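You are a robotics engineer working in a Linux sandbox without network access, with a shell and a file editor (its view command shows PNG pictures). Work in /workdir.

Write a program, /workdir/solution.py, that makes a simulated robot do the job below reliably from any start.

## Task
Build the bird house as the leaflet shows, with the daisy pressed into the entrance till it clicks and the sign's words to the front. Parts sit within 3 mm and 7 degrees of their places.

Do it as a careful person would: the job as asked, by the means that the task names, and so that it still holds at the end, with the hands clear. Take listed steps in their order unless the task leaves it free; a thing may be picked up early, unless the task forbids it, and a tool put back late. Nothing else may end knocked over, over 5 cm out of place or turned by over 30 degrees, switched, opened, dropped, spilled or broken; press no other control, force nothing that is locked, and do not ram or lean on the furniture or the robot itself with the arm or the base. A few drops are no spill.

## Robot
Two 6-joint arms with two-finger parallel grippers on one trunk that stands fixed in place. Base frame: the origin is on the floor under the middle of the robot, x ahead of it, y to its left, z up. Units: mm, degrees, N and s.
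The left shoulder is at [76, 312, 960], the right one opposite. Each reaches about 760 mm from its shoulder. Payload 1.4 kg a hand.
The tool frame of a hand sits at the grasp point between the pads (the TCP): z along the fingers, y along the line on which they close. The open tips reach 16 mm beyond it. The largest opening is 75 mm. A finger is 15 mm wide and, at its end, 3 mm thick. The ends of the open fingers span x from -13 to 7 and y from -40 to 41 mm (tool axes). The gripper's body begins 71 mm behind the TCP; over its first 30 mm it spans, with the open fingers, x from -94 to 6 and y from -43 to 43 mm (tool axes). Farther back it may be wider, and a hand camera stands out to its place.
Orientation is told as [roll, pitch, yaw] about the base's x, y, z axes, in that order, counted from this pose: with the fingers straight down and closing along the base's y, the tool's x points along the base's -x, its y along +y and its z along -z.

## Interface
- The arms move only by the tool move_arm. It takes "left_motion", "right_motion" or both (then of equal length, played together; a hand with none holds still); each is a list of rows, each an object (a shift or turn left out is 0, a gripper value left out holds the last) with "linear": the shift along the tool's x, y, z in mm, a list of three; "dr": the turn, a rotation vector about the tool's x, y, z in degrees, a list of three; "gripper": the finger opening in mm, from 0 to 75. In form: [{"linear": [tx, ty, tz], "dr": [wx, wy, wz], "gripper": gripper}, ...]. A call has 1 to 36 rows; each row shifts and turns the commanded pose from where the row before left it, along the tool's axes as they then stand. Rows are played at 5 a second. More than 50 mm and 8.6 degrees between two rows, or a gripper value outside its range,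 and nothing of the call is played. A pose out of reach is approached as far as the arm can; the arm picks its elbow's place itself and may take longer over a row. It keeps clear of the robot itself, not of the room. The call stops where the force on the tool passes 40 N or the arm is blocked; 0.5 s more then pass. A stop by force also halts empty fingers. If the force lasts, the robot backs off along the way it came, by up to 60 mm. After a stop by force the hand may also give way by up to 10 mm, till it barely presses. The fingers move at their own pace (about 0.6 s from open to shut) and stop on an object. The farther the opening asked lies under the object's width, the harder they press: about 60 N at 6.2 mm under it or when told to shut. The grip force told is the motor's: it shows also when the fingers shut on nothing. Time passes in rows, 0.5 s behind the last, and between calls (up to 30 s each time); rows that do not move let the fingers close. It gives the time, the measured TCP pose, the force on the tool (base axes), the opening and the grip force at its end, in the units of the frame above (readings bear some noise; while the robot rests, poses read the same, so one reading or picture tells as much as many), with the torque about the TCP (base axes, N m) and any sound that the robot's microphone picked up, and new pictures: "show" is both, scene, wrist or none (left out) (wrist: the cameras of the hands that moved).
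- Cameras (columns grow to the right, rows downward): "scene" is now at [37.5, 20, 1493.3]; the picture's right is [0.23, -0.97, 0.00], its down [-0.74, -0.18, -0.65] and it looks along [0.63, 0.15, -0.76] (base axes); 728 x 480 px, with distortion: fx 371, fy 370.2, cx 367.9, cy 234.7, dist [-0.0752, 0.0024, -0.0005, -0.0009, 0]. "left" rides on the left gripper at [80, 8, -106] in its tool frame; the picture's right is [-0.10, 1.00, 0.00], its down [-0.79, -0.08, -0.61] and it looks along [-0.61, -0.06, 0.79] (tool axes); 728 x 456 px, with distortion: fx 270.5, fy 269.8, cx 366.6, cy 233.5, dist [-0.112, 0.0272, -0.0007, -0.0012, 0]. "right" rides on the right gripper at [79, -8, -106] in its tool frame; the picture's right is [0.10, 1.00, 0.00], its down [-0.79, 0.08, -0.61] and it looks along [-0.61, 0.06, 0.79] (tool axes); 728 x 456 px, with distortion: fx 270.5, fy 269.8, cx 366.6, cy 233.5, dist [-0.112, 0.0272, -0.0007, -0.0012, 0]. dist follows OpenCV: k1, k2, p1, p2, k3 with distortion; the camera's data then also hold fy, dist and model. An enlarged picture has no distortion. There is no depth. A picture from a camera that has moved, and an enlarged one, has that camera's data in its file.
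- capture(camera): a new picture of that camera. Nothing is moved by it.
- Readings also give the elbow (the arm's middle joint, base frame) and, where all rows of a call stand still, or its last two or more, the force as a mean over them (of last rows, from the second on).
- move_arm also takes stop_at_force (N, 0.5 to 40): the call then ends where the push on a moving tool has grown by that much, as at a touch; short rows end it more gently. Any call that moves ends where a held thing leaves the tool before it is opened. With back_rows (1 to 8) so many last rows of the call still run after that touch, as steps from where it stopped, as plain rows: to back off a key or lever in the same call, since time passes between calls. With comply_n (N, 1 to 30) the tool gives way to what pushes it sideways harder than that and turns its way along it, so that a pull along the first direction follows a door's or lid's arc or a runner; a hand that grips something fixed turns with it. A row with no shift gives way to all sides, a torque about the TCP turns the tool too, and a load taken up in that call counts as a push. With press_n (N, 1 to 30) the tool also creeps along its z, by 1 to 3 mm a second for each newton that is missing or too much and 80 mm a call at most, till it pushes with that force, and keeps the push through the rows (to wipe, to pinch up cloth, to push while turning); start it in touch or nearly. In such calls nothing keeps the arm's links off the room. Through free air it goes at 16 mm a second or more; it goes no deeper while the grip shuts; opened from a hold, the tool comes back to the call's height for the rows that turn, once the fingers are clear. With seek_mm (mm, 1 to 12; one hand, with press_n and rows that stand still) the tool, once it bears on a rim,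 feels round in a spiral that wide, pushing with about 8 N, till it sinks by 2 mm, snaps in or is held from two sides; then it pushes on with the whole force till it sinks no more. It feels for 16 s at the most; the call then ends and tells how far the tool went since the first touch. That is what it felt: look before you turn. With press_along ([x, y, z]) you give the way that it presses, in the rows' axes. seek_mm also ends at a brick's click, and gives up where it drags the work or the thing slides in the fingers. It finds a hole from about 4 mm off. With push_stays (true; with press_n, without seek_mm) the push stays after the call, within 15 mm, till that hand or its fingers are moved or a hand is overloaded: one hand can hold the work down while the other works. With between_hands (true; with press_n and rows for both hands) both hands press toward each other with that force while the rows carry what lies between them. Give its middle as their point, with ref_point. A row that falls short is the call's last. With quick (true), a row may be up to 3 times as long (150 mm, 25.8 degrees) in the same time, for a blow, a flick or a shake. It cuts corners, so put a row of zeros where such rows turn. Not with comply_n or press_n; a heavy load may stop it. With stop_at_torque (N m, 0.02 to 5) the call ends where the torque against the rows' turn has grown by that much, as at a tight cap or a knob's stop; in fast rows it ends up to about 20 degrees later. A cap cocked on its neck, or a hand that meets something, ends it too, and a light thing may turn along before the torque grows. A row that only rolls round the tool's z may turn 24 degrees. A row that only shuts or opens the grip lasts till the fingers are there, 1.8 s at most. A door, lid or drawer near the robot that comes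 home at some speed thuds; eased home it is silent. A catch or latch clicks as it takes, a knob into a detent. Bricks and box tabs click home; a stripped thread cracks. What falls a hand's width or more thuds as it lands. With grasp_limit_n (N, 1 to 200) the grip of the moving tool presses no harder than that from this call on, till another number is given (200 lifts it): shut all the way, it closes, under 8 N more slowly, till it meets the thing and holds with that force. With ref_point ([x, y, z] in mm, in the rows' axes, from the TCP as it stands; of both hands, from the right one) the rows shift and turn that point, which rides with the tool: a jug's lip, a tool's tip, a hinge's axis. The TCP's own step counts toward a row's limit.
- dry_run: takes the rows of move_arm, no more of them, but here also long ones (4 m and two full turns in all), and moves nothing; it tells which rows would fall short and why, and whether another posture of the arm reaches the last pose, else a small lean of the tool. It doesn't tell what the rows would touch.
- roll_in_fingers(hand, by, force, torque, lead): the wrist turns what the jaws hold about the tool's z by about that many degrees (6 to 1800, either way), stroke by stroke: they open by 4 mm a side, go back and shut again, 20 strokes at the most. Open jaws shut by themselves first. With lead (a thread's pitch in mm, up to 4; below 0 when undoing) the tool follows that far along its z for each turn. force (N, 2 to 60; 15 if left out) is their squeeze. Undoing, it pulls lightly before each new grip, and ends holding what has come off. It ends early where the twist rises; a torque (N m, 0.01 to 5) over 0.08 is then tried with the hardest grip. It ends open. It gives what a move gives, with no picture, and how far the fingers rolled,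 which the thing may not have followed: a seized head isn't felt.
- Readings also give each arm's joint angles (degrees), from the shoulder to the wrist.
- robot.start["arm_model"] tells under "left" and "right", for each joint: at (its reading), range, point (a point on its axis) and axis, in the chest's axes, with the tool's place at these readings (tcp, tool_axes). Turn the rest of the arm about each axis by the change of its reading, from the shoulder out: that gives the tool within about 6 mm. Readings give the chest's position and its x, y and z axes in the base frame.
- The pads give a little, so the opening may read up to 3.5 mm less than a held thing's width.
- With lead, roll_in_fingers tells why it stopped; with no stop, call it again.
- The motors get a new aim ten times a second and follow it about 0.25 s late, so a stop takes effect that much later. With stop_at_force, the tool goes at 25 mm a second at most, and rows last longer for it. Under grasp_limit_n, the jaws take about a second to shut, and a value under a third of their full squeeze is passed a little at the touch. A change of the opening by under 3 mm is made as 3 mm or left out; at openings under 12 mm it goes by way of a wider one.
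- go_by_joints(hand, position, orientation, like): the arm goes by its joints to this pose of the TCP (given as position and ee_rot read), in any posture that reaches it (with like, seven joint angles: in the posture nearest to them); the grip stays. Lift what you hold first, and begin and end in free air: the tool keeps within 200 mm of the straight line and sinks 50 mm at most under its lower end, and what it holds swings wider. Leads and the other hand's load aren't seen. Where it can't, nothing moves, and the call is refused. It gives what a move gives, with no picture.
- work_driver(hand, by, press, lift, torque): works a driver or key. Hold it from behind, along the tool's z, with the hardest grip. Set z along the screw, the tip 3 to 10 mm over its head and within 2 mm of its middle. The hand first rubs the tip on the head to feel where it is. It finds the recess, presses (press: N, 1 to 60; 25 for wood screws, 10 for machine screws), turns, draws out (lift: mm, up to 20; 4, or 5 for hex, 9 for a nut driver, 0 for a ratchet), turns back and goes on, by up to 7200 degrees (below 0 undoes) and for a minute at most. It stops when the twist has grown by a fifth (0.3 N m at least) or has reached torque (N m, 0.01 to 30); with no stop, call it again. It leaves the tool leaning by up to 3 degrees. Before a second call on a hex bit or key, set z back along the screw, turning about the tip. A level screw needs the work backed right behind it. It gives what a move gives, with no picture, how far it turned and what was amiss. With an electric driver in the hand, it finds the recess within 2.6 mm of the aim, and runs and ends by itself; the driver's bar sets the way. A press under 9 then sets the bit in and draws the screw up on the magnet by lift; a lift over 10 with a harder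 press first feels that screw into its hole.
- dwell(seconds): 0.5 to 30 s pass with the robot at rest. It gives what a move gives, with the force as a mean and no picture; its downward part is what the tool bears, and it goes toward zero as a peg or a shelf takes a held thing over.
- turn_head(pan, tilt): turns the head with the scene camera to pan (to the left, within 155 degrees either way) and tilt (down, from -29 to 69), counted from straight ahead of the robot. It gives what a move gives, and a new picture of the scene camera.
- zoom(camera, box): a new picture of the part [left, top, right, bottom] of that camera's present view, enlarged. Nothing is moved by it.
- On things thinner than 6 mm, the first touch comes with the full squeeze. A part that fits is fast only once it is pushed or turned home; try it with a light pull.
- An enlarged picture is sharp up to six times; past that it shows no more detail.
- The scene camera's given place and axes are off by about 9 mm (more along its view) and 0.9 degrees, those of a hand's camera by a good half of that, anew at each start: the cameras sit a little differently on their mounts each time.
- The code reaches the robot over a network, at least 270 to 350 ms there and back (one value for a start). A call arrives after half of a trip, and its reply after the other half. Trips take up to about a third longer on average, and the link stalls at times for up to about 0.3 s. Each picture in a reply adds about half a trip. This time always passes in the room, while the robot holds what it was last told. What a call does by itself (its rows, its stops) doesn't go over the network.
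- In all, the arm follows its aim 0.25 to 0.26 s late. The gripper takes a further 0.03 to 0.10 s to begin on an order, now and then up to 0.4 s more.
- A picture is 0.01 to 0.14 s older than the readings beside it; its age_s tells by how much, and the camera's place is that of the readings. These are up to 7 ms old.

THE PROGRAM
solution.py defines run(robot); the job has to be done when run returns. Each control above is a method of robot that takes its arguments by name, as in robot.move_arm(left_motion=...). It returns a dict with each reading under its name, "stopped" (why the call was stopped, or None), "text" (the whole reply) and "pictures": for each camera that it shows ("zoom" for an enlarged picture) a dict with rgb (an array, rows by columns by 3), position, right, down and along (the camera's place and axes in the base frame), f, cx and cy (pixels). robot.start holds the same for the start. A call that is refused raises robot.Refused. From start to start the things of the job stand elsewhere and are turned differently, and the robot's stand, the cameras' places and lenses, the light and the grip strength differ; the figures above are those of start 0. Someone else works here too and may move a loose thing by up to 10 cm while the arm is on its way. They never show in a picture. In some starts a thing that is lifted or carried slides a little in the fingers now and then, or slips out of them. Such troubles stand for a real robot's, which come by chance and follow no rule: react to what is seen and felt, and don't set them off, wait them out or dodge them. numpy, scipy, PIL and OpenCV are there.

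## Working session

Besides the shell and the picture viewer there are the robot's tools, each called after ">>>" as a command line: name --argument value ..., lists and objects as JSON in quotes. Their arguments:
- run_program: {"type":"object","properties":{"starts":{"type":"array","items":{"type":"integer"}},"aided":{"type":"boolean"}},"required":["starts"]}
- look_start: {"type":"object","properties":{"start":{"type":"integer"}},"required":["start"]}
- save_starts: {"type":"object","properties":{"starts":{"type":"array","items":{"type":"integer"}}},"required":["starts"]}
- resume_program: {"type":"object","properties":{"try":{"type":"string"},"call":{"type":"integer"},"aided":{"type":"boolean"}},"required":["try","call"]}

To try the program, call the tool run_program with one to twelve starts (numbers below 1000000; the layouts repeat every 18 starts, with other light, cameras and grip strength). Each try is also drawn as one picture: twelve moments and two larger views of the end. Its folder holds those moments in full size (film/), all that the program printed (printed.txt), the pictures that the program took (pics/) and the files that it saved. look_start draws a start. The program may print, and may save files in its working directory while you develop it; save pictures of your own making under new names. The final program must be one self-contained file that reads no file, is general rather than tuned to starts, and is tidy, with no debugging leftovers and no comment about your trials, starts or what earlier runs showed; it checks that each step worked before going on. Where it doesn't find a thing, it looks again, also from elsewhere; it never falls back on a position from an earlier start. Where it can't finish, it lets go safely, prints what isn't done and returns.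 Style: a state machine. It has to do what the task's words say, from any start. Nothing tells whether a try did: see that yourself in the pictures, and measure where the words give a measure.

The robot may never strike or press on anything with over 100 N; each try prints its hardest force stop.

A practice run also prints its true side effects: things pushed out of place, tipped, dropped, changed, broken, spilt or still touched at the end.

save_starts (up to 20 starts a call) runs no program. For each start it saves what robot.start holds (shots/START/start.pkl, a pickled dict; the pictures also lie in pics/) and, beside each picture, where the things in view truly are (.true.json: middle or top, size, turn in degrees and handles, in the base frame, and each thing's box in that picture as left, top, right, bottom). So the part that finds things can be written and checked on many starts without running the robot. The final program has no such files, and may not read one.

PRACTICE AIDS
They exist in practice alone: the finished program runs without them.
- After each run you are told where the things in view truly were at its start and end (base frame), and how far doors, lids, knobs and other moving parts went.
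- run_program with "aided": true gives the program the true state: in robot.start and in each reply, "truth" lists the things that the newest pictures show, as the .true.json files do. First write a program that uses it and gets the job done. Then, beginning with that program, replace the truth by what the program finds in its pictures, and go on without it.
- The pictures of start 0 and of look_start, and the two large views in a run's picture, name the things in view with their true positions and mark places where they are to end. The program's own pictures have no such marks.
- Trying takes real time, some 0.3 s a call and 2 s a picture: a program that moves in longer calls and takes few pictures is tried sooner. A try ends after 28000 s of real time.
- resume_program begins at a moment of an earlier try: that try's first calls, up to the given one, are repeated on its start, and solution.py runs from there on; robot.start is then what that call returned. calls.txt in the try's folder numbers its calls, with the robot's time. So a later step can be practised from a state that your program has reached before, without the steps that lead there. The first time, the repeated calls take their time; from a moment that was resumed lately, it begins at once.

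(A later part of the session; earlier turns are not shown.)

```bash
cd /workdir && cat src/c_parts.py src/d_arm.py
```

```text
# ---------------------------------------------------------------- the kit
# Each part has x to its right and y to its back, and its origin where it bears on what carries it.

def mirrored(half):
    """A whole outline from its right half, which is listed from the bottom up."""
    return list(half) + [(-x, z) for x, z in half[::-1] if x]


def peg(width, thick, length, taper=0.8):
    return slab(mirrored([(width / 2 - taper, -length), (width / 2, 2.5 - length), (width / 2, 0)]), thick)


def on_faces(outline, thick):
    return [mark(outline, side * thick / 2, UPRIGHT) for side in (-1, 1)]


POST_HOLES = [(42, 64), (-42, 64), (42, -20), (-42, -20)]
PLATE = Shape([block(200, 160, -16, 0)],
              [mark(rectangle(13, 13, x, y), 0) for x, y in POST_HOLES]
              + [mark(rectangle(41, 5, x, -68), 0) for x in (-60, 60)] + [mark(rectangle(9, 5, -73.5, -46), 0)]
              + [mark(oval(24, 13, x, y, 20), 0) for x, y in ((2, -38), (-2, -54), (2, -70))])

POST_SIDE = np.array([(10, -10, 0), (10, -2.6, 0), (5.7, -2.6, 0), (5.7, 2.6, 0), (10, 2.6, 0)])
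POST = Shape([Prism(np.concatenate([apply(turn(Z * 90 * k), POST_SIDE)[:, :2] for k in range(4)]), 0, 100),
              peg(12, 12, 11)], (), 2.5)
WALL = Shape([slab(mirrored([(34, 0), (35.5, 3), (35.5, 97), (34, 100)]), 4)], (), 2.5)
GABLE_OUTLINE = mirrored([(34, 0), (35.5, 3), (35.5, 119), (0, 154)])
GABLE = Shape([slab(GABLE_OUTLINE, 4)], (), 2.5)
ENTRANCE_HEIGHT = 84
ENTRANCE = Shape([slab(GABLE_OUTLINE, 4)],
                 [rim for size in (25, 28, 39) for rim in on_faces(oval(size, size, 0, ENTRANCE_HEIGHT), 4)], 2.5)
PICKET = np.array(mirrored([(5, 0), (5, 33), (0, 40)]))
FENCE = Shape([slab(PICKET + (x, 0), 5) for x in (-24, -8, 8, 24)]
              + [block(64, 4, low, low + 7) for low in (0, 20)] + [peg(40, 4, 11)], (), 1.5)
SIGN = Shape([peg(8, 4, 11.5), block(15, 11, 0, 4), block(12, 4, 4, 46), slab(oval(48, 32, 0, 60), 6)], (), 1.5)
BIRD = Shape([Prism(oval(4, 4, corners=16), -11.5, -10), Prism(oval(6, 6, corners=16), -10, 0),
              Prism(oval(12, 12, corners=16), 0, 3.6, fillet=0.3), slab(oval(30, 22, 0, 13.9), 14, fillet=2),
              slab(oval(14, 14, 11.4, 26.7), 12, fillet=1.2),
              slab([(17.5, 24.1), (25.5, 26.5), (17.5, 29.3)], 4, fillet=0.3),
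              slab([(-12.4, 12.9), (-7.4, 20.1), (-23.2, 31.3), (-28.3, 24.1)], 6, fillet=0.8)],
             on_faces(oval(2.4, 2.4, 12.9, 28.6, 8), 12), 1.2)
PETAL = oval(16, 12.4, 19.3, 0, 16)
DAISY = Shape([Prism(ring(24, 17), -9, 0), Prism(ring(30, 17), 0, 15)]
              + [Prism(PETAL, 0, 3, turn(Z * 45 * k)) for k in range(8)], (), 1.5)
ROOF_SLOPE = [(0, 0), (66, -66), (69.5, -62.5), (3.5, 3.5)]
ROOF = Shape([slab(ROOF_SLOPE, 122), slab([(-x, z) for x, z in ROOF_SLOPE[::-1]], 122), block(14, 122, 2, 26),
              block(12, 78, -17.5, -4)], [mark(rectangle(6.4, 6.4), 26)])

BOARD = Shape([block(280, 300, -6, 0)], (), 6)
TABLE_TOP, BOARD_TOP, PLATE_TOP = 750.0, 756.0, 766.0

# Colours, as the two contrasts of View.tones less those of the table.
LAWN, BROWN, GREEN, WHITE = (0.47, 0.17), (-0.39, 0.32), (0.2, 0.14), (0.03, -0.09)
PINK, BLUE, YELLOW = (-0.3, 0.0), (0.6, -0.5), (-0.22, 0.8)


@dataclasses.dataclass(eq=False)
class Grasp:
    """The hand's pose in a part's frame, and the part's width between the fingers; low ones touch the table."""
    hand: np.ndarray
    width: float
    tilt: float = 0.0
    cost: float = 0.0
    low: bool = False


def grasps(point, closing, width, depth=6.0, cost=0.0, turns=(0, 180), tilts=range(-120, 121, 10)):
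    """Ways for the hand to hold a point of a part, at many tilts; closing is the heading of the closing line."""
    return [Grasp(tool_pose(point, closing - 90 + flip, tilt) @ shift(0, 0, -depth), width, tilt, cost)
            for flip in turns for tilt in tilts]


def tip_grasps(point, width, thick, cost, turns=(0, 180)):
    """Ways to hold a part across its width with the fingers' corners alone, as it lies on one of its faces."""
    found = []
    for flip, side, slant in itertools.product(turns, (-1, 1), range(-50, 51, 10)):
        tilt, down = side * (90 - slant), apply(turn(Z * (flip - 90)), side * X)
        hand = tool_pose(point, flip - 90, tilt) @ shift(side * 3.5 * np.sign(slant), 0, -13.5)
        lowest = ((apply(hand, [(-6, 0, 16), (6, 0, 16)]) - point) @ down).max()
        found.append(Grasp(shift(down * (thick / 2 - 1.7 - lowest)) @ hand, width, tilt, cost, True))
    return found


def ranked(holds, tilt, leeway=30):
    """The grasps, with a cost for straying from a tilt, best first."""
    return sorted((dataclasses.replace(g, cost=g.cost + (abs(g.tilt - tilt) / leeway) ** 1.5) for g in holds),
                  key=lambda g: g.cost)


def hull(*solids):
    return Shape(solids, (), 9)


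def lying(height, middle, sides=(90, -90)):
    """A part's poses on its faces, about the point of the table under its middle."""
    return [shift(0, 0, height) @ turn(X * side) @ shift(0, 0, -middle) for side in sides]


class Kind:
    """A kind of part.

    shape, solid: its look and its rough solid; patch: the part of it that has the colour. twins: in how many turns about its z it is the same.
    rests: its poses on a flat top. mouth: its points that first meet its place, sink mm before it is home.
    slack: how far these may be off in x and y. wobble: how far it may sit off its place (mm and degrees).
    tilt: the hand's tilt that suits it best.
    """

    def __init__(self, name, shape, solid, colour, twins, rests, mouth, sink, slack, wobble, holds, tilt=25,
                 patch=None, rolls=False):
        self.rolls = rolls
        self.name, self.shape, self.solid, self.colour, self.rests = name, shape, solid, colour, rests
        self.mouth, self.sink, self.slack, self.wobble = np.array(mouth, float), sink, np.array(slack), wobble
        self.twins = [turn(Z * 360 * k / twins) for k in range(twins)]
        self.grasps = ranked(holds, tilt)
        self.balls = np.c_[solid.points, np.zeros(len(solid.points))]
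        self.patch = solid if patch is None else hull(*shape.solids[patch])


PEG_WOBBLE, PANEL_WOBBLE = (0.5, 0.5, 0.5, 1, 1, 3), (0.8, 0.6, 0.5, 1, 0.8, 1)
PANEL_MOUTH = [(-34, 0, 0), (34, 0, 0)]
GABLE_SOLID = hull(slab(mirrored([(35.5, 0), (35.5, 119), (0, 154)]), 4))


def gable_grasps(turns):
    return (grasps((0, 0, 126), 90, 4, turns=turns) + grasps((0, 0, 112), 90, 4, 6, 0.2, turns)
            + grasps((0, 0, 112), 0, 71, 9, 1.5, turns) + tip_grasps((0, 0, 112), 71, 4, 4, turns))


A_POST = Kind("post", POST, hull(block(20, 20, 0, 100), block(12, 12, -11, 0)), WHITE, 4,
              lying(10, 50, (90,)) + [shift(0, 0, 11)], [(0, 0, -11)], 11, (0.5, 0.5), PEG_WOBBLE,
              grasps((0, 0, 80), 90, 20, 3, turns=(0,)) + grasps((0, 0, 80), 90, 20, 11, 2, (0,)))
A_WALL = Kind("side wall", WALL, hull(block(71, 4, 0, 100)), GREEN, 2,
              lying(2, 50, (90,)), PANEL_MOUTH, 100, (1.3, 0.45), PANEL_WOBBLE,
              grasps((0, 0, 82), 90, 4, turns=(0,)) + grasps((0, 0, 89), 90, 4, 6, 0.4, (0,))
              + grasps((-12, 0, 87), 90, 4, 6, 0.8) + tip_grasps((0, 0, 85), 71, 4, 4, (0,)))
A_GABLE = Kind("plain gable", GABLE, GABLE_SOLID, GREEN, 2,
               lying(2, 70, (90,)), PANEL_MOUTH, 100, (1.3, 0.45), PANEL_WOBBLE, gable_grasps((0,)))
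AN_ENTRANCE = Kind("entrance gable", ENTRANCE, GABLE_SOLID, GREEN, 1,
                   lying(2, 70), PANEL_MOUTH, 100, (1.3, 0.45), PANEL_WOBBLE, gable_grasps((0, 180)))
A_DAISY = Kind("daisy", DAISY, hull(Prism(oval(24, 24, corners=8), -9, 0), Prism(oval(55, 55, corners=12), 0, 2),
                                    Prism(oval(30, 30, corners=24), 0, 15)), YELLOW, 8,
               [shift(0, 0, 9), shift(0, 0, 15) @ turn(X * 180)], [(0, 0, -9)], 9, (0.5, 0.5), PEG_WOBBLE,
               [g for closing in (0, 15, 30) for g in grasps((0, 0, 9.7), closing, 30, 12, turns=(0,))], 0,
               slice(1, 2), True)
A_SIGN = Kind("sign", SIGN, hull(block(8, 4, -11.5, 0), block(15, 11, 0, 4), block(12, 4, 4, 46),
                                 slab(oval(48, 32, 0, 60, 12), 6)), PINK, 1,
              lying(4.3, 35), [(0, 0, -11.5)], 11.5, (0.7, 0.4), PEG_WOBBLE,
              grasps((0, 0, 60), 90, 6, 6, 1) + grasps((-12, 0, 63), 90, 6, 6, 1.2) + grasps((0, 0, 60), 0, 48, 5)
              + tip_grasps((0, 0, 60), 48, 6, 4), patch=slice(3, 4))
A_FENCE = Kind("fence", FENCE, hull(block(64, 5, 0, 27), block(58, 5, 27, 40), block(40, 4, -11, 0)), WHITE, 2,
               lying(2.5, 15, (90,)), [(-19, 0, -11), (19, 0, -11)], 11, (0.7, 0.4), (0.5, 0.5, 0.5, 2, 0.5, 1),
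               grasps((0, 0, 24), 90, 5, 6, 0.5, (0,)) + grasps((0, 0, 23.5), 0, 64, 7, 0, (0,), range(-60, 61, 5))
               + [g for x in (12, 22) for g in grasps((x, 0, 26), 90, 5, 8, 0.5 + x / 40)]
               + tip_grasps((0, 0, 23.5), 64, 5, 4, (0,)))
A_ROOF = Kind("roof", ROOF, hull(*ROOF.solids), WHITE, 2,
              [shift(0, 0, 66)], [(0, -39, -17.5), (0, 39, -17.5)], 17.5, (2.0, 0.7), (1, 1, 1, 1.5, 2, 1.5),
              grasps((0, 0, 13), 0, 14, 11, turns=(0,)))
A_BIRD = Kind("bird", BIRD, hull(block(6, 6, -11, 0), block(12, 12, 0, 4), slab(oval(30, 21, 0, 14, 8), 14),
                                 block(14, 12, 20, 34, 12), block(53, 6, 22, 30, -1)), BLUE, 1,
              [shift(0, 0, 11.5)] + lying(7, 14), [(0, 0, -11.5)], 11.5, (0.5, 0.5), (0.5, 0.5, 0.5, 2, 2, 4),
              grasps((0, 0, 15), 90, 14, 8) + grasps((-1.2, 0, 25.5), 0, 53, 7, 1.0)
              + tip_grasps((-1.2, 0, 25.5), 53, 14, 2), patch=slice(3, 7), rolls=True)

STEADYING = ranked(grasps((0, 0, 131), 90, 4), 70, 15)

# The leaflet's steps: each part, its place on the plate, and the earlier steps whose parts guide it there.
Step = collections.namedtuple("Step", "kind slot guides")
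STEPS = [Step(A_POST, shift(x, y, 0), ()) for x, y in POST_HOLES] + [
    Step(A_WALL, standing(42, 22, 0, 90), (2, 0)), Step(A_WALL, standing(-42, 22, 0, 90), (3, 1)),
    Step(A_GABLE, shift(0, 64, 0), (1, 0)), Step(AN_ENTRANCE, shift(0, -20, 0), (3, 2)),
    Step(A_DAISY, shift(0, -22, ENTRANCE_HEIGHT) @ UPRIGHT, (7,)), Step(A_SIGN, shift(-73.5, -46, 0), ()),
    Step(A_FENCE, shift(-60, -68, 0), ()), Step(A_FENCE, shift(60, -68, 0), ()),
    Step(A_ROOF, shift(0, 22, 154), (7, 6)), Step(A_BIRD, shift(0, 22, 180), (12,))]

# The holders on the two boards: the part that each carries, its place, its hole's width and depth, and its height.
HOLDERS = {"left": [(A_POST, (x, -110, 12), (13, 13, 12)) for x in (105, 35, -35, -105)]
           + [(A_WALL, (x, -20, 0), (73, 5, 20)) for x in (65, -65)]
           + [(A_GABLE, (-65, 90, 0), (73, 5, 20)), (AN_ENTRANCE, (65, 90, 0), (73, 5, 20))],
           "right": [(A_SIGN, (95, -30, 12), (9, 5, 12)), (A_BIRD, (100, 85, 12), (6.4, 6.4, 12))]
           + [(A_FENCE, (x, -110, 12), (41, 5, 12)) for x in (-85, 15)]}


def holder(place, size):
    (x, y, _), (w, d, h) = place, size
    return Shape([block(w + 12, d + 12, 0, h, x, y)],
                 [mark(rectangle(w, d, x, y), h), mark(rectangle(w + 12.2, d + 12.2, x, y), 0.1)], 1.5)


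def board(holders):
    shapes = [holder(place, size) for _, place, size in holders]
    return Shape(BOARD.solids + [shape.solids[0] for shape in shapes], sum((shape.marks for shape in shapes), []), 5)


BOARDS = {side: board(holders) for side, holders in HOLDERS.items()}


# ---------------------------------------------------------------- arms

JOINTS = [0, 1, 3, 4, 5, 6]
STIFFNESS = np.array([80, 80, 80, 15, 10, 10])  # N m per radian
FINEST = 5.0  # pixels per mm, beyond which no picture is enlarged
STAND_CORNER = np.array([142, 423, 894])
BODY_BALLS = np.array([(x, y, z, 11) for x in np.linspace(-87, -1, 6) for y in np.linspace(-36, 36, 5)
                       for z in (-68, -94)]
                      + [(-44, 0, -120, 50), (-44, 0, -160, 55), (90, 0, -118, 28), (60, 0, -122, 16),
                         (30, 0, -125, 16)])


def placed(balls, poses):
    """Balls (x, y, z, radius) at each of several poses."""
    poses = np.array(poses).reshape(-1, 4, 4)
    centres = balls[:, :3] @ poses[:, :3, :3].swapaxes(1, 2) + poses[:, None, :3, 3]
    return np.concatenate([centres, np.broadcast_to(balls[:, 3:], centres.shape[:2] + (1,))], 2)


def with_forearm(balls, tools, points):
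    """A hand's balls and those of its forearm, for tool poses and the joints' points that go with them."""
    share = np.linspace(0, 1, 5)[:, None]
    forearm = points[:, 2:3] * (1 - share) + points[:, 3:4] * share
    return np.concatenate([placed(balls, tools), np.concatenate([forearm, np.full((len(tools), 5, 1), 52)], 2)], 1)


class Chain:
    """The joints of one arm."""

    def __init__(self, model, chest):
        self.rest = np.array(model["at"])[JOINTS]
        self.range = np.array(model["range"])[JOINTS]
        self.points = np.array(model["point"])[JOINTS] + chest
        self.axes = unit(np.array(model["axis"])[JOINTS])
        self.tool = frame(Rotation.from_matrix(np.array(model["tool_axes"]).T).as_matrix(), model["tcp"] + chest)
        self.skews = np.array([np.cross(np.eye(3), axis) for axis in self.axes])
        self.squares = self.skews @ self.skews

    def forward(self, joints):
        """Tool poses, and the joints' points and axes, for rows of joint angles."""
        angles = np.radians(joints - self.rest)[..., None, None]
        turns = np.eye(3) + np.sin(angles) * self.skews + (1 - np.cos(angles)) * self.squares
        links = np.tile(np.eye(4), (len(joints), 6, 1, 1))
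        links[..., :3, :3] = turns
        links[..., :3, 3] = self.points - np.einsum("njab,jb->nja", turns, self.points)
        for k in range(1, 6):
            links[:, k] = links[:, k - 1] @ links[:, k]
        points = np.einsum("njab,jb->nja", links[..., :3, :3], self.points) + links[..., :3, 3]
        return links[:, 5] @ self.tool, points, np.einsum("njab,jb->nja", links[..., :3, :3], self.axes)

    def solve(self, poses):
        """Joint angles for tool poses, and how far each misses its pose."""
        poses = np.array(poses).reshape(-1, 4, 4)
        side = self.axes[0, 2]
        away = poses[:, :3, 3] - self.points[0]
        heading = np.degrees(np.arctan2(away[:, 1], away[:, 0]))
        twist = wrap(np.degrees(np.arctan2(-poses[:, 0, 1], poses[:, 1, 1])) - heading)
        joints = np.tile([0.0, 50.0, 75.0, 35.0, 90.0, 0.0], (len(poses), 1))
        joints[:, 0], joints[:, 5] = side * heading, -side * twist
        for _ in range(16):
            tools, points, axes = self.forward(joints)
            miss = np.c_[poses[:, :3, 3] - tools[:, :3, 3],
                         200 * Rotation.from_matrix(poses[:, :3, :3] @ tools[:, :3, :3].swapaxes(1, 2)).as_rotvec()]
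            if norm(miss).max() < 0.05:
                break
            slopes = np.concatenate([np.cross(axes, tools[:, None, :3, 3] - points), 200 * axes], 2)
            step = np.degrees(np.linalg.solve(slopes @ slopes.swapaxes(1, 2) + 40 * np.eye(6),
                                              slopes @ miss[..., None]))[..., 0]
            joints += step * np.minimum(1, 25 / (np.abs(step).max(1, keepdims=True) + 1e-9))
        return joints, norm(miss)

    def room(self, joints):
        """What is left to the ends of the joints' ways, to the stretched arm and to the robot's own stand."""
        balls = with_forearm(BODY_BALLS, *self.forward(joints)[:2])
        to_stand = norm((np.abs(balls[..., :3]) - STAND_CORNER).clip(0)) - balls[..., 3] - 10
        return np.c_[joints - self.range[:, 0], self.range[:, 1] - joints, (joints[:, 2] - 15) / 2, to_stand].min(1)

    def raised(self, joints, lift, fold=0):
        """A higher posture, and with fold one that is nearer to the shoulder."""
        return (joints + (0, -lift - fold, fold, lift, 0, 0)).clip(*(self.range + (5, -5)).T)


SIDEWAYS = frame(np.array([Y, Z, X]).T)
FINGER_FACE = np.array([(0.6, 14.7), (2.55, 14.7), (7.7, -12.7), (22.15, -46.5), (0.6, -46.5)])
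FINGER_MARKS = {side: Shape([], [mark(FINGER_FACE * (side, 1), 6.0, SIDEWAYS)], 1.0) for side in (-1, 1)}
FINGER_PROFILE = np.array([(-0.7, 17), (3.5, 17), (9, -12), (24.5, -47), (26, -62), (1, -62)])
FINGER_BLADE = np.array([(7, 17), (-7, 17), (-52, -33), (-88, -55), (-88, -62), (7, -62)])
FINGERS = {side: Shape([Prism(FINGER_PROFILE * (side, 1), -6, 7, SIDEWAYS), slab(FINGER_BLADE, 4, 1.5 * side)], (), 50)
           for side in (-1, 1)}
PALM = Shape([block(102, 90, -90, -59, -43)], (), 50)


def finger_rim(points):
    return (points[:, 2] > -45) & ((np.abs(points[:, 1]) > 1) | (points[:, 2] > 14.6))


class Arm:
    """One arm with its hand and camera. It learns where the hand truly is from what that camera sees.

    The unknowns are six joint offsets, six joint gains, a shift of the shoulder and a shift and turn of the tool.
    """

    SPREAD = np.r_[1.3, 1, 1, 3, 3, 3, [0.5] * 6, 12, 12, 4, [2.5] * 3, [0.4] * 3]
    NOISE = np.r_[[0.9] * 3, [0.18] * 3]

    def __init__(self, link, name):
        start = link.robot.start
        self.link, self.name, self.side = link, name, 1 if name == "left" else -1
        self.chain = Chain(start["arm_model"][name], np.array(start["chest position"]))
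        self.shoulder = self.chain.points[0]
        self.lens = View(start["pictures"][name])
        self.mount = inv(self.read) @ self.lens.pose
        self.errors, self.covariance = np.zeros(len(self.SPREAD)), np.diag(self.SPREAD ** 2)
        self.aim = self.read

    def reading(self, key):
        return self.link.latest[f"{self.name}_{key}"]

    @property
    def read(self):
        angles = Rotation.from_euler("xyz", self.reading("ee_rot"), degrees=True)
        return frame(angles.as_matrix(), self.reading("position")) @ DOWN

    @property
    def joints(self):
        return np.array(self.reading("joint angles"))[JOINTS]

    @property
    def gap(self):
        return self.reading("finger_gap")

    @property
    def force(self):
        return np.array(self.reading("force"))

    @property
    def pose(self):
        return self.model(self.read, self.joints, self.errors)

    @property
    def lag(self):
        """Where the aim lies, seen from the hand."""
        return inv(self.read) @ self.aim

    def bent(self, joints, errors):
        return joints + errors[:6] + errors[6:12] * (joints - (0, 40, 70, 50, 90, 0)) / 50

    def model(self, read, joints, errors):
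        plain, true = self.chain.forward(np.array([joints, self.bent(joints, errors)]))[0]
        return shift(errors[12:15]) @ true @ inv(plain) @ read @ nudge(errors[15:])

    def forward(self, joints):
        """True tool poses, and the joints' points and axes, for rows of joint readings."""
        tools, points, axes = self.chain.forward(self.bent(joints, self.errors))
        return shift(self.errors[12:15]) @ tools @ nudge(self.errors[15:]), points + self.errors[12:15], axes

    def solve(self, goals):
        """Joint readings for true poses, and for each the room that the arm has left there."""
        joints, miss = self.chain.solve(shift(-self.errors[12:15]) @ np.array(goals) @ inv(nudge(self.errors[15:])))
        joints = 2 * joints - self.bent(joints, self.errors)
        return joints, np.where(miss < 1, self.chain.room(joints), -20 - miss)

    def reads_for(self, goals):
        """The readings at which the hand is truly at the goals."""
        joints = self.solve(goals)[0]
        return [read @ inv(self.model(read, q, self.errors)) @ goal
                for goal, q, read in zip(goals, joints, self.chain.forward(joints)[0])]

    def strain(self, force, point=None):
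        """The lead of the aim at which the soft joints exert a force (through a point) and no twist."""
        joints = self.joints
        tools, points, axes = self.forward(joints[None])
        levers = ((tools[0, :3, 3] if point is None else point) - points[0]) / 1000
        bend = np.degrees(np.cross(axes[0], levers) @ force / STIFFNESS)
        here, there = self.chain.forward(np.array([joints, joints + bend]))[0]
        return inv(here) @ there

    def learn(self, pose, doubt=1.0):
        """Takes in that the hand has been seen at this pose; the doubt scales the noise of that sighting."""
        read, joints = self.read, self.joints
        for _ in range(2):
            guess = self.model(read, joints, self.errors)
            slopes = np.array([offset(guess, self.model(read, joints, self.errors + step)) / 0.1
                               for step in np.eye(len(self.errors)) * 0.1]).T
            spread = slopes @ self.covariance @ slopes.T + np.diag(2 * (doubt * self.NOISE) ** 2)
            gain = self.covariance @ slopes.T @ np.linalg.inv(spread)
            self.errors = self.errors + gain @ offset(guess, pose)
            self.covariance = self.covariance - gain @ slopes @ self.covariance
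        self.covariance += np.diag((0.02 * self.SPREAD) ** 2)

    def cover(self, pose=np.eye(4)):
        """What of the hand may hide things from its camera."""
        return [(FINGERS[s], pose @ shift(0, s * self.gap / 2, 0)) for s in (-1, 1)] + [(PALM, pose)]

    def sees(self, pose, points):
        """Which points lie in the camera's view while the hand is at a pose."""
        return self.lens.inside(self.lens.pixels(apply(inv(pose @ self.mount), points)), 14)

    def picture(self, points=None, margin=12):
        """A picture, placed in the tool's frame; enlarged so that it holds the points (in that frame) if given."""
        if points is None:
            view = self.link.capture(self.name)
        else:
            view = self.link.enlarge(self.name, self.lens, apply(inv(self.mount), points), margin)
        view.pose = self.mount
        return view

    def calibrate(self):
        """Finds where the camera sits on the hand, from the outline of the fingers at two openings."""
        items, given = [], self.mount
        for opening in (20, 75):
            self.grip(opening)
            view = self.picture([(6, y, z) for y in (-45, 45) for z in (16, -30)])
            items += [(view, FINGER_MARKS[s], lambda v, at=shift(0, s * self.gap / 2, 0):
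                       given @ inv(nudge(v)) @ inv(given) @ at, (), finger_rim) for s in (-1, 1)]
        fit = Fit(items, [5, 5, 8, 0.4, 0.4, 0.4])
        fit.search(grid((11, 0.6), (11, 0.6), (18, 1.5), None, None, None), 2.4).refine((12, 8, 5, 3, 2, 2))
        if fit.support > 0.5:
            self.mount = given @ nudge(fit.value)
        return fit.support > 0.5

    def rows(self, reads, speed):
        """Rows that take the aim through poses, starting and ending gently."""
        poses = [self.aim] + list(reads)
        lengths = [max(norm(d[:3]) / speed, norm(d[3:]) / min(7.5, speed / 3.5), 1e-6)
                   for d in map(offset, poses[:-1], poses[1:])]
        counts = np.maximum(1, np.ceil(lengths)).astype(int)
        steps = []
        for k, count in enumerate(counts):
            marks = list(np.arange(1, count + 1) / count)
            if k == 0 and lengths[k] > 0.9:
                marks.insert(0, 0.35 / count)
            if k == len(counts) - 1 and lengths[k] > 0.9:
                marks.insert(-1, 1 - 0.3 / count)
            steps += [between(poses[k], poses[k + 1], share) for share in marks]
        return steps

    def motion(self, steps):
        return [{"linear": d[:3].tolist(), "dr": d[3:].tolist()} for d in map(offset, [self.aim] + steps, steps)]

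    def play(self, steps, opening=None, **options):
        """Takes the aim through these poses, one to a row where it can. Tells whether nothing stopped it."""
        steps = [between(a, b, (k + 1) / count) for a, b in zip([self.aim] + steps, steps)
                 for count in [1 + int(max(norm(offset(a, b).reshape(2, 3)) / (48, 8.3)))] for k in range(count)]
        for first in range(0, len(steps), 36):
            part = steps[first:first + 36]
            rows = self.motion(part)
            if opening is not None:
                rows[0]["gripper"] = float(opening)
            reply = self.link.call("move_arm", **{f"{self.name}_motion": rows}, **options)
            cut = reply["stopped"] is not None or "out of reach" in reply["text"]
            self.aim = self.read if cut else part[-1]
            if cut:
                return False
        return True

    def grip(self, opening, **options):
        self.play([self.aim], opening, **options)

    def go(self, *goals, speed=30, lag=np.eye(4), **options):
        """Moves through true poses, allowing for a lag."""
        return self.play(self.rows([read @ lag for read in self.reads_for(goals)], speed), **options)

    def settle(self, goal, within=1.0):
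        """Corrects the aim until the hand is at the goal."""
        wanted = self.reads_for([goal])[0]
        for _ in range(5):
            miss = offset(self.read, wanted)
            if norm(miss[:3]) < within and norm(miss[3:]) < within:
                return
            self.play(self.rows([self.aim @ nudge(miss * (1.0 if norm(miss[:3]) > 3 else 0.75))], 10))


class Link:
    """The line to the robot; it keeps the latest readings."""

    def __init__(self, robot):
        self.robot, self.latest = robot, dict(robot.start)

    def call(self, control, **arguments):
        try:
            reply = getattr(self.robot, control)(**arguments)
        except self.robot.Refused as refusal:
            raise Trouble(f"the robot refused a call ({refusal})") from refusal
        if "left_position" in reply:
            self.latest = reply
        return reply

    def capture(self, camera):
        return View(self.call("capture", camera=camera)["pictures"][camera])

    def enlarge(self, camera, lens, points, margin):
        """An enlarged picture that holds the points, which are given in the camera's axes."""
        pixels = lens.pixels(points)
        size = np.array([lens.width, lens.height])
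        low, high = (pixels.min(0) - margin).clip(0, size), (pixels.max(0) + margin).clip(0, size)
        finest = lens.focal[0] / max(np.median(points[:, 2]), 100) / FINEST
        half = size * max(((high - low) / size).max(), 1 / 6, finest) / 2
        if half[0] > 0.42 * size[0]:
            return self.capture(camera)
        middle = ((low + high) / 2).clip(half, size - half)
        box = [int(round(v)) for v in (*(middle - half), *(middle + half))]
        return View(self.call("zoom", camera=camera, box=box)["pictures"]["zoom"])
```

```bash
cd /workdir && cat src/e_plan.py; sed -n 1,200p src/f_scene.py
```

```text
# ---------------------------------------------------------------- planning clear moves

def finger_balls():
    """Small balls (x, y, z, radius) over both faces of the finger that closes from +y."""
    rows = []
    for z in (16, 12, 7, 1, -6, -14, -23, -33, -45, -57):
        back = np.interp(z, (-55, -33, 16), (-88, -52, -6))
        thick = np.interp(z, (-60, -46, -12, 16), (24, 22, 7.7, 2.5))
        margin = np.interp(z, (-50, 16), (3, 1))
        for x in np.linspace(back, 6, 3 + int((6 - back) / 14)):
            rows += [(x, 0, z, 1), (x, thick, z, margin)]
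    return np.array(rows)


FINGER_BALLS = finger_balls()
TABLE = hull(block(2000, 2400, 700, TABLE_TOP, 800)), np.eye(4)
STAND = hull(block(*2 * STAND_CORNER[:2], 600, STAND_CORNER[2]))
# The leaflet on its stand, the nail lamp and the plants, from the middle between the two boards.
CUSHION = np.sign(oval(2, 2, corners=16)) * np.abs(oval(2, 2, corners=16)) ** 0.5
SCENERY = hull(Prism([(190, TABLE_TOP), (420, TABLE_TOP), (300, 1040)], -220, 230, UPRIGHT),
               Prism(CUSHION * (93, 106) + (146, -578), TABLE_TOP, 795),
               Prism(CUSHION * (83, 90) + (148, -578), 795, 843),
               block(400, 900, TABLE_TOP, 1050, 540, -700))


def hand_balls(opening):
    finger = FINGER_BALLS + (0, opening / 2, 0, 0)
    return np.concatenate([finger, finger * (1, -1, 1, 1), BODY_BALLS])


def arm_balls(arm, joints, balls):
    """The hand's balls and those of the forearm, for rows of joint readings."""
    return with_forearm(balls, *arm.forward(np.reshape(joints, (-1, 6)))[:2])


class Room:
    """What stands in the way: shapes at their poses, and the balls of the other arm."""

    FAR = 36.0

    def __init__(self, things, balls=None):
        self.solids, self.balls = [(solid, inv(pose)) for shape, pose in things for solid in shape.solids], balls

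    def gap(self, balls):
        """For each row of balls the least distance to anything."""
        flat = balls.reshape(-1, 4)
        gap = np.full(len(flat), self.FAR)
        reach = flat[:, 3:] + self.FAR
        for solid, back in self.solids:
            p = apply(solid.back @ back, flat[:, :3])
            near = (p + reach > (*solid.outline.min(0), solid.low)) & (p - reach < (*solid.outline.max(0), solid.high))
            near = np.flatnonzero(near.all(1))
            if len(near):
                gap[near] = np.minimum(gap[near], solid.depth(apply(back, flat[near, :3])) - flat[near, 3])
        if self.balls is not None:
            for ball in self.balls:
                gap = np.minimum(gap, norm(flat[:, :3] - ball[:3]) - flat[:, 3] - ball[3])
        return gap.reshape(balls.shape[:-1]).min(-1)


def route(arm, goal, room, balls, margin=14.0):
    """True poses that lead the hand clear to the goal, by way of raised postures where needed; or None."""
    (end,), (slack,) = arm.solve([goal])
    ends = np.array([arm.joints, end])
    end_gaps, end_places = room.gap(arm_balls(arm, ends, balls)), arm.forward(ends)[0][:, :3, 3]
    if slack < margin / 6 or end_gaps[1] < -4:
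        return None
    legs, least_slack = {}, min(arm.chain.room(ends).min(), 2) - 1

    def leg(a, b):
        if (a, b) not in legs:
            steps = int(np.abs(np.subtract(a, b) * (3, 3, 2, 1.5, 1.5, 1)).max() / 7) + 2
            joints = np.linspace(a, b, steps)
            away = norm(arm.forward(joints)[0][:, None, :3, 3] - end_places)
            needed = np.minimum(margin, (end_gaps - 1.5 + 0.15 * away).min(1))
            free = arm.chain.room(joints).min() > least_slack
            legs[a, b] = joints[1:] if free and (room.gap(arm_balls(arm, joints, balls)) >= needed).all() else None
        return legs[a, b]

    def climbs(joints):
        """Chains of postures that lead up from one, straight at first or not, each with its cost."""
        (lifted,), (room_left,) = arm.solve(shift(0, 0, 50) @ arm.forward(joints[None])[0])
        for cost, chain in [(0, [joints]), (12, [joints, lifted])][:1 + (room_left > 2)]:
            yield cost, list(map(tuple, chain))
            for lift, fold in itertools.product((4, 9, 15, 24, 35), (0, 18)):
                yield cost + lift + fold, list(map(tuple, chain + [arm.chain.raised(chain[-1], lift, fold)]))

    for _, stations in sorted((a + b, up + down[::-1]) for (a, up), (b, down) in itertools.product(*map(climbs, ends))):
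        pairs = list(zip(stations, stations[1:]))
        if all(leg(*pair) is not None for pair in sorted(pairs, key=lambda pair: norm(np.subtract(*pair)))):
            return [pose for pair in pairs for pose in arm.forward(leg(*pair))[0]][:-1] + [goal]
    return None


Way = collections.namedtuple("Way", "cost part back")
Plan = collections.namedtuple("Plan", "cost arm grasp pick place goal")
PICK_PLAY, PLACE_PLAY, RISE, HOVER = 14, 8, 35, 18


def opening_for(grasp, play):
    return min(75, grasp.width + play)


def backs(hand, length=45.0):
    """The shifts by which an open hand may leave a part: along its fingers, more upward, or straight up."""
    return [unit(up * Z - hand[:3, 2]) * length for up in (0, 1.5, 50)]


@functools.cache
def usable_grasps(arm, kind):
    """The grasps at which the open hand is clear of the part itself, and its camera sees the mouth and beyond."""
    own = Room([(kind.solid, np.eye(4))])
    return [g for g in kind.grasps if own.gap(placed(hand_balls(opening_for(g, PICK_PLAY)), g.hand))[0] > 0
            and arm.sees(g.hand, kind.mouth).all() and arm.sees(g.hand, kind.mouth - 20 * Z).any()]


def ways(arm, kind, chosen, pose, out, room, play, twins=None):
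    """For each chosen grasp that works with the part at this pose, its best Way. The shift out frees the part."""
    options = [(grasp, pose @ twin) for grasp in chosen for twin in twins or kind.twins
               if (pose @ twin @ grasp.hand)[2, 2] < 0.4]
    if not options:
        return {}
    hands = np.array([part @ grasp.hand for grasp, part in options])
    joints, slack = arm.solve(hands)
    clear = (slack > 3) & (room.gap(arm_balls(arm, joints, BODY_BALLS)) > 0.5)
    options, hands = list(itertools.compress(options, clear)), hands[clear]
    if not options:
        return {}
    stations = np.array([[hand, shift(out / 2) @ hand, shift(out) @ hand]
                         + [shift(back * share) @ hand for back in backs(hand) for share in (0.3, 0.6, 1)]
                         for hand in hands])
    joints, slack = arm.solve(stations.reshape(-1, 4, 4))
    found = {}
    for (grasp, part), hand, joints, slack in zip(options, hands, joints.reshape(-1, 12, 6), slack.reshape(-1, 12)):
        if slack[:3].min() < 3:
            continue
        balls = arm_balls(arm, joints, hand_balls(opening_for(grasp, play)))
        gap = room.gap(balls)
        gap[3:][Room([(kind.solid, part)]).gap(balls[3:]) <= 0] = 0
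        for n, back in enumerate(backs(hand)):
            used = [0, 1, 2, 3 + 3 * n, 4 + 3 * n, 5 + 3 * n]
            if slack[used].min() > 3 and gap[used].min() > 0.5:
                cost = 8 / slack[used].min() + 4 / (1 + gap[used].min()) + 0.3 * abs(n - (grasp.width > 66))
                if grasp not in found or cost < found[grasp].cost:
                    found[grasp] = Way(cost, part, back)
    return found


def pick_ways(arm, part, chosen, room):
    """The ways in which the arm can take a part; of a part that it holds, the one in which it has it."""
    if part.held:
        return {arm.present_grasp(): Way(0, None, None)} if arm.part is part else {}
    return ways(arm, part.kind, chosen, part.pose, part.out, room, PICK_PLAY)


def place_ways(arm, kind, chosen, goal, room, play=PLACE_PLAY):
    return ways(arm, kind, chosen, goal.pose, goal.out, room, play)


def best_plan(arm, picks, places, goal):
    return min((Plan(grasp.cost + picks[grasp].cost + places[grasp].cost + goal.cost, arm, grasp, picks[grasp],
                     places[grasp], goal) for grasp in picks if grasp in places), key=cost_of, default=None)


def cost_of(option):
    return np.inf if option is None else option.cost


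def direct_plan(arms, part, goal, room):
    """The best way to take a part to its goal with one grasp; or None."""
    best = None
    for arm in arms:
        usable = usable_grasps(arm, part.kind)
        for first in range(0, 1 if part.held else len(usable), 16):
            if cost_of(best) < usable[first].cost + goal.cost + 1:
                break
            picks = pick_ways(arm, part, usable[first:first + 16], room)
            best = min(best, best_plan(arm, picks, place_ways(arm, part.kind, picks, goal, room), goal), key=cost_of)
    return best


def detour_plan(arms, part, goal, stops, room):
    """The first leg of a way to the goal on which the part is put down and taken anew, once or twice; or None."""
    def at(place, play):
        return {arm: place_ways(arm, part.kind, usable_grasps(arm, part.kind), place, room, play) for arm in arms}

    def leg(picks, places, end):
        return min((best_plan(arm, picks[arm], places[arm], end) for arm in arms), key=cost_of)

    picks = {arm: pick_ways(arm, part, usable_grasps(arm, part.kind), room) for arm in arms}
    at_goal = at(goal, PLACE_PLAY)
    if not any(picks.values()) or not any(at_goal.values()):
        return None
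    at_stops = [at(stop, PICK_PLAY) for stop in stops]
    firsts = [leg(picks, {arm: place_ways(arm, part.kind, picks[arm], stop, room) for arm in arms}
                  if part.held else found, stop) for stop, found in zip(stops, at_stops)]
    onward = [cost_of(leg(found, at_goal, goal)) for found in at_stops]
    totals = np.add(list(map(cost_of, firsts)), onward)
    if not np.isfinite(totals).any():
        totals = np.array([first.cost + min([cost_of(leg(found, other, stop)) + cost for stop, other, cost
                                             in zip(stops, at_stops, onward) if cost < np.inf], default=np.inf)
                           if first else np.inf for first, found in zip(firsts, at_stops)])
    return firsts[totals.argmin()]._replace(cost=totals.min()) if np.isfinite(totals).any() else None


# ---------------------------------------------------------------- what stands where

MAP_STEP, MAP_LEVEL = 3.0, 753.0
MAP_CORNER = np.array([130.0, -720.0])
MAP = np.stack(np.meshgrid(np.arange(MAP_CORNER[0], 860, MAP_STEP), np.arange(MAP_CORNER[1], 720, MAP_STEP),
                           [MAP_LEVEL]), -1)[:, :, 0]
BASES = {"plate": PLATE, **BOARDS}
SURE = 0.47


def nearest_twin(kind, pose, wanted):
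    return min((pose @ twin for twin in kind.twins), key=lambda twin: norm(rotvec(inv(twin) @ wanted)))


def seated(kind, slot, seat):
    middle = shift(kind.shape.middle)
    miss = offset(nearest_twin(kind, slot, seat) @ middle, seat @ middle)
    return norm(miss[:3]) < 2.7 and norm(miss[3:] * (1, 1, kind is not A_DAISY)) < 6.3


class Chart:
    """A view laid flat on the table, in which things are looked for by their colour and size."""

    def __init__(self, view):
        self.eye = view.pose[:3, 3]
        points = apply(inv(view.pose), MAP)
        pixels = view.pixels(points)
        self.shown = view.inside(pixels) & (points[..., 2] > 0.5 * norm(points))
        self.tones = np.log(view.sample(view.soft(0.8), pixels)) @ TONES
        tones = self.tones[self.shown]
        self.table = np.median(tones[tones[:, 0] >= np.median(tones[:, 0])], 0)

    def likeness(self, colour):
        away = norm(self.tones[..., 1:] - self.table[1:] - colour) / (0.04 + 0.4 * norm(colour))
        return np.float32(np.exp(-away ** 2) * self.shown)

    def changes(self, other):
        return np.float32(np.clip(norm(cv2.GaussianBlur(self.tones - other.tones, (0, 0), 0.8)) / 0.05 - 1, 0, 1))

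    def outlines(self, shape, pose):
        """The chart's polygons that a shape covers."""
        found = []
        for solid in shape.solids:
            rays = apply(pose, solid.edges()[:, 0]) - self.eye
            flat = self.eye[:2] + rays[:, :2] * ((MAP_LEVEL - self.eye[2]) / np.minimum(rays[:, 2:], -20))
            found.append(cv2.convexHull(np.float32((flat - MAP_CORNER) / MAP_STEP))[:, 0])
        return found

    def mask(self, things, size=MAP.shape[:2], corner=0):
        mask = np.zeros(size, np.float32)
        for shape, pose in things:
            for outline in self.outlines(shape, pose):
                cv2.fillConvexPoly(mask, np.int32((outline - corner) * 16), 1.0, shift=4)
        return mask

    def likely(self, likeness, shape, poses, places=4):
        """Shifts each pose to where its shape covers most of the likeness. Gives the best ones, place by place."""
        found = []
        for pose in poses:
            points = np.concatenate(self.outlines(shape, pose))
            corner = np.floor(points.min(0)) - 5
            stamp = self.mask([(shape, pose)], np.int32(points.max(0) - corner + 6)[::-1], corner)
            rim = cv2.dilate(stamp, np.ones((7, 7))) - stamp
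            scores = cv2.filter2D(likeness, -1, stamp / stamp.sum() - 0.7 * rim / rim.sum(), anchor=(0, 0),
                                  borderType=cv2.BORDER_CONSTANT)
            scale = MAP_STEP * (self.eye[2] - apply(pose, shape.middle)[2]) / (self.eye[2] - MAP_LEVEL)
            for _ in range(places):
                _, score, _, cell = cv2.minMaxLoc(scores)
                cv2.circle(scores, cell, 15, -1.0, -1)
                found.append((score, shift(*(cell - corner) * scale, 0) @ pose))
        groups = []
        for score, pose in sorted(found, key=lambda pair: -pair[0]):
            near = [g for g in groups if norm(apply(g[0], shape.middle) - apply(pose, shape.middle)) < 40]
            if near:
                near[0].append(pose)
            elif score > 0.08 and len(groups) < places:
                groups.append([pose])
        return groups


class Part:
    """A part of the kit. Once built in, it has a step of the leaflet and a seat on the plate.

    A loose one has a pose, if that is known, and the shift out that frees it; last is where it was last seen.
    """

    def __init__(self, kind):
        self.kind, self.pose, self.step, self.seat = kind, None, None, None
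        self.out, self.held, self.last = Z * RISE, False, None

    def lose(self, last):
        self.pose, self.step, self.out, self.held, self.last = None, None, Z * RISE, False, last


class Place:
    """Where a part can be put: a slot on a base, with the step of the leaflet that this does, if any."""

    def __init__(self, scene, base, slot, sink, step=None, guides=(), cost=0.0):
        self.base, self.slot, self.sink, self.step, self.guides, self.cost = base, slot, sink, step, guides, cost
        self.pose = scene.bases[base] @ slot
        self.out = self.pose[:3, 2] * (sink + HOVER) if sink else Z * RISE


class Scene:
    """The plate, the boards and the parts, as the head's camera shows them."""

    def __init__(self, link):
        self.link, self.bases, self.parts = link, {}, [Part(step.kind) for step in STEPS]
        self.mounting, self.pans, self.view, self.chart = np.eye(4), [0, 18, -18], None, None
        self.origin = np.zeros(3)  # where the robot stands, in the frame of the head's camera

    @property
    def middle(self):
        return (self.bases["left"][:3, 3] + self.bases["right"][:3, 3]) / 2

    @property
    def scenery(self):
        return SCENERY, shift(*self.middle[:2], 0)

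    @property
    def stand(self):
        return STAND, shift(self.origin)

    def built(self, step):
        return next((part for part in self.parts if part.step == step), None)

    def pose_of(self, part, plate=None):
        return part.pose if part.step is None else (self.bases["plate"] if plate is None else plate) @ part.seat

    def standing(self, *but):
        return [part for part in self.parts if part not in but and not part.held and self.pose_of(part) is not None]

    def cover(self, *but, plate=None):
        """What may hide things from a camera."""
        return ([(part.kind.shape, self.pose_of(part, plate)) for part in self.standing(*but)]
                + [(BASES[name], plate if name == "plate" and plate is not None else pose)
                   for name, pose in self.bases.items() if name not in but])

    def obstacles(self, *but):
        return ([TABLE, self.stand, self.scenery]
                + [(BASES[name], pose) for name, pose in self.bases.items() if name not in but]
                + [(part.kind.solid, self.pose_of(part)) for part in self.standing(*but)])

    def house(self, *but):
        """The built-in parts as one shape on the plate."""
        return Shape([solid.moved(part.seat) for part in self.standing(*but) if part.step is not None
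                      for solid in part.kind.shape.solids])

    def nearest_base(self, point):
        return min(self.bases, key=lambda name: BASES[name].distance(self.bases[name], [point])[0])

    def ground(self, point):
        """The height of the plate, board or table under a point."""
        return max([TABLE_TOP] + [pose[2, 3] for name, pose in self.bases.items()
                                  if BASES[name].solids[0].holds(apply(inv(pose), [point])[:, :2])[0]])

    def grounded(self, kind, pose, eye):
        """The pose, shifted along the line of sight till the part rests on what is under it."""
        points = apply(pose, kind.shape.points)
        lowest = points[:, 2].min()
        foot = points[points[:, 2] < lowest + 1].mean(0)
        return shift((eye - foot) * (self.ground(foot) - lowest) / (eye - foot)[2]) @ pose

    def close_view(self, shape, pose, margin=10):
        view = self.link.enlarge("scene", self.view, apply(inv(self.view.pose) @ pose, shape.points), margin)
        view.pose = self.view.pose
        return view

    def survey(self):
        """Brings all places up to date; the arms have to be out of the way."""
        first, before = not self.bases, self.chart
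        self.view = View(self.link.call("turn_head", pan=self.pans[0], tilt=52)["pictures"]["scene"])
        self.view.pose = self.view.pose @ self.mounting
        self.find_bases(Chart(self.view), 8.0 if first else 0.3)
        if first:
            self.level()
        self.chart = Chart(self.view)
        changes = None if before is None else self.chart.changes(before)
        for part in self.standing():
            if part.step is None and changes is not None:
                mask = self.chart.mask([(part.kind.solid, part.pose)])
                if (changes * mask).sum() > 0.1 * mask.sum():
                    self.confirm(part)
        self.find_in_holders()
        for part in self.missing():
            self.find_in_slot(part) or self.hunt(part, self.chart, changes, self.close_view)
        self.inspect(changes)

    def missing(self):
        return [part for part in self.parts if self.pose_of(part) is None and not part.held]

    def inspect(self, changes):
        """Makes sure that the built-in parts are in their seats; one that shows elsewhere is loose again."""
        built = [part for part in self.standing() if part.step is not None]
        view = built and self.close_view(self.house(), self.bases["plate"], 12)
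        for part in built:
            pose, step = self.pose_of(part), part.step
            seen = locate([view], part.kind.shape, pose, np.array(part.kind.wobble) * 2, None, self.cover(part), pose)
```

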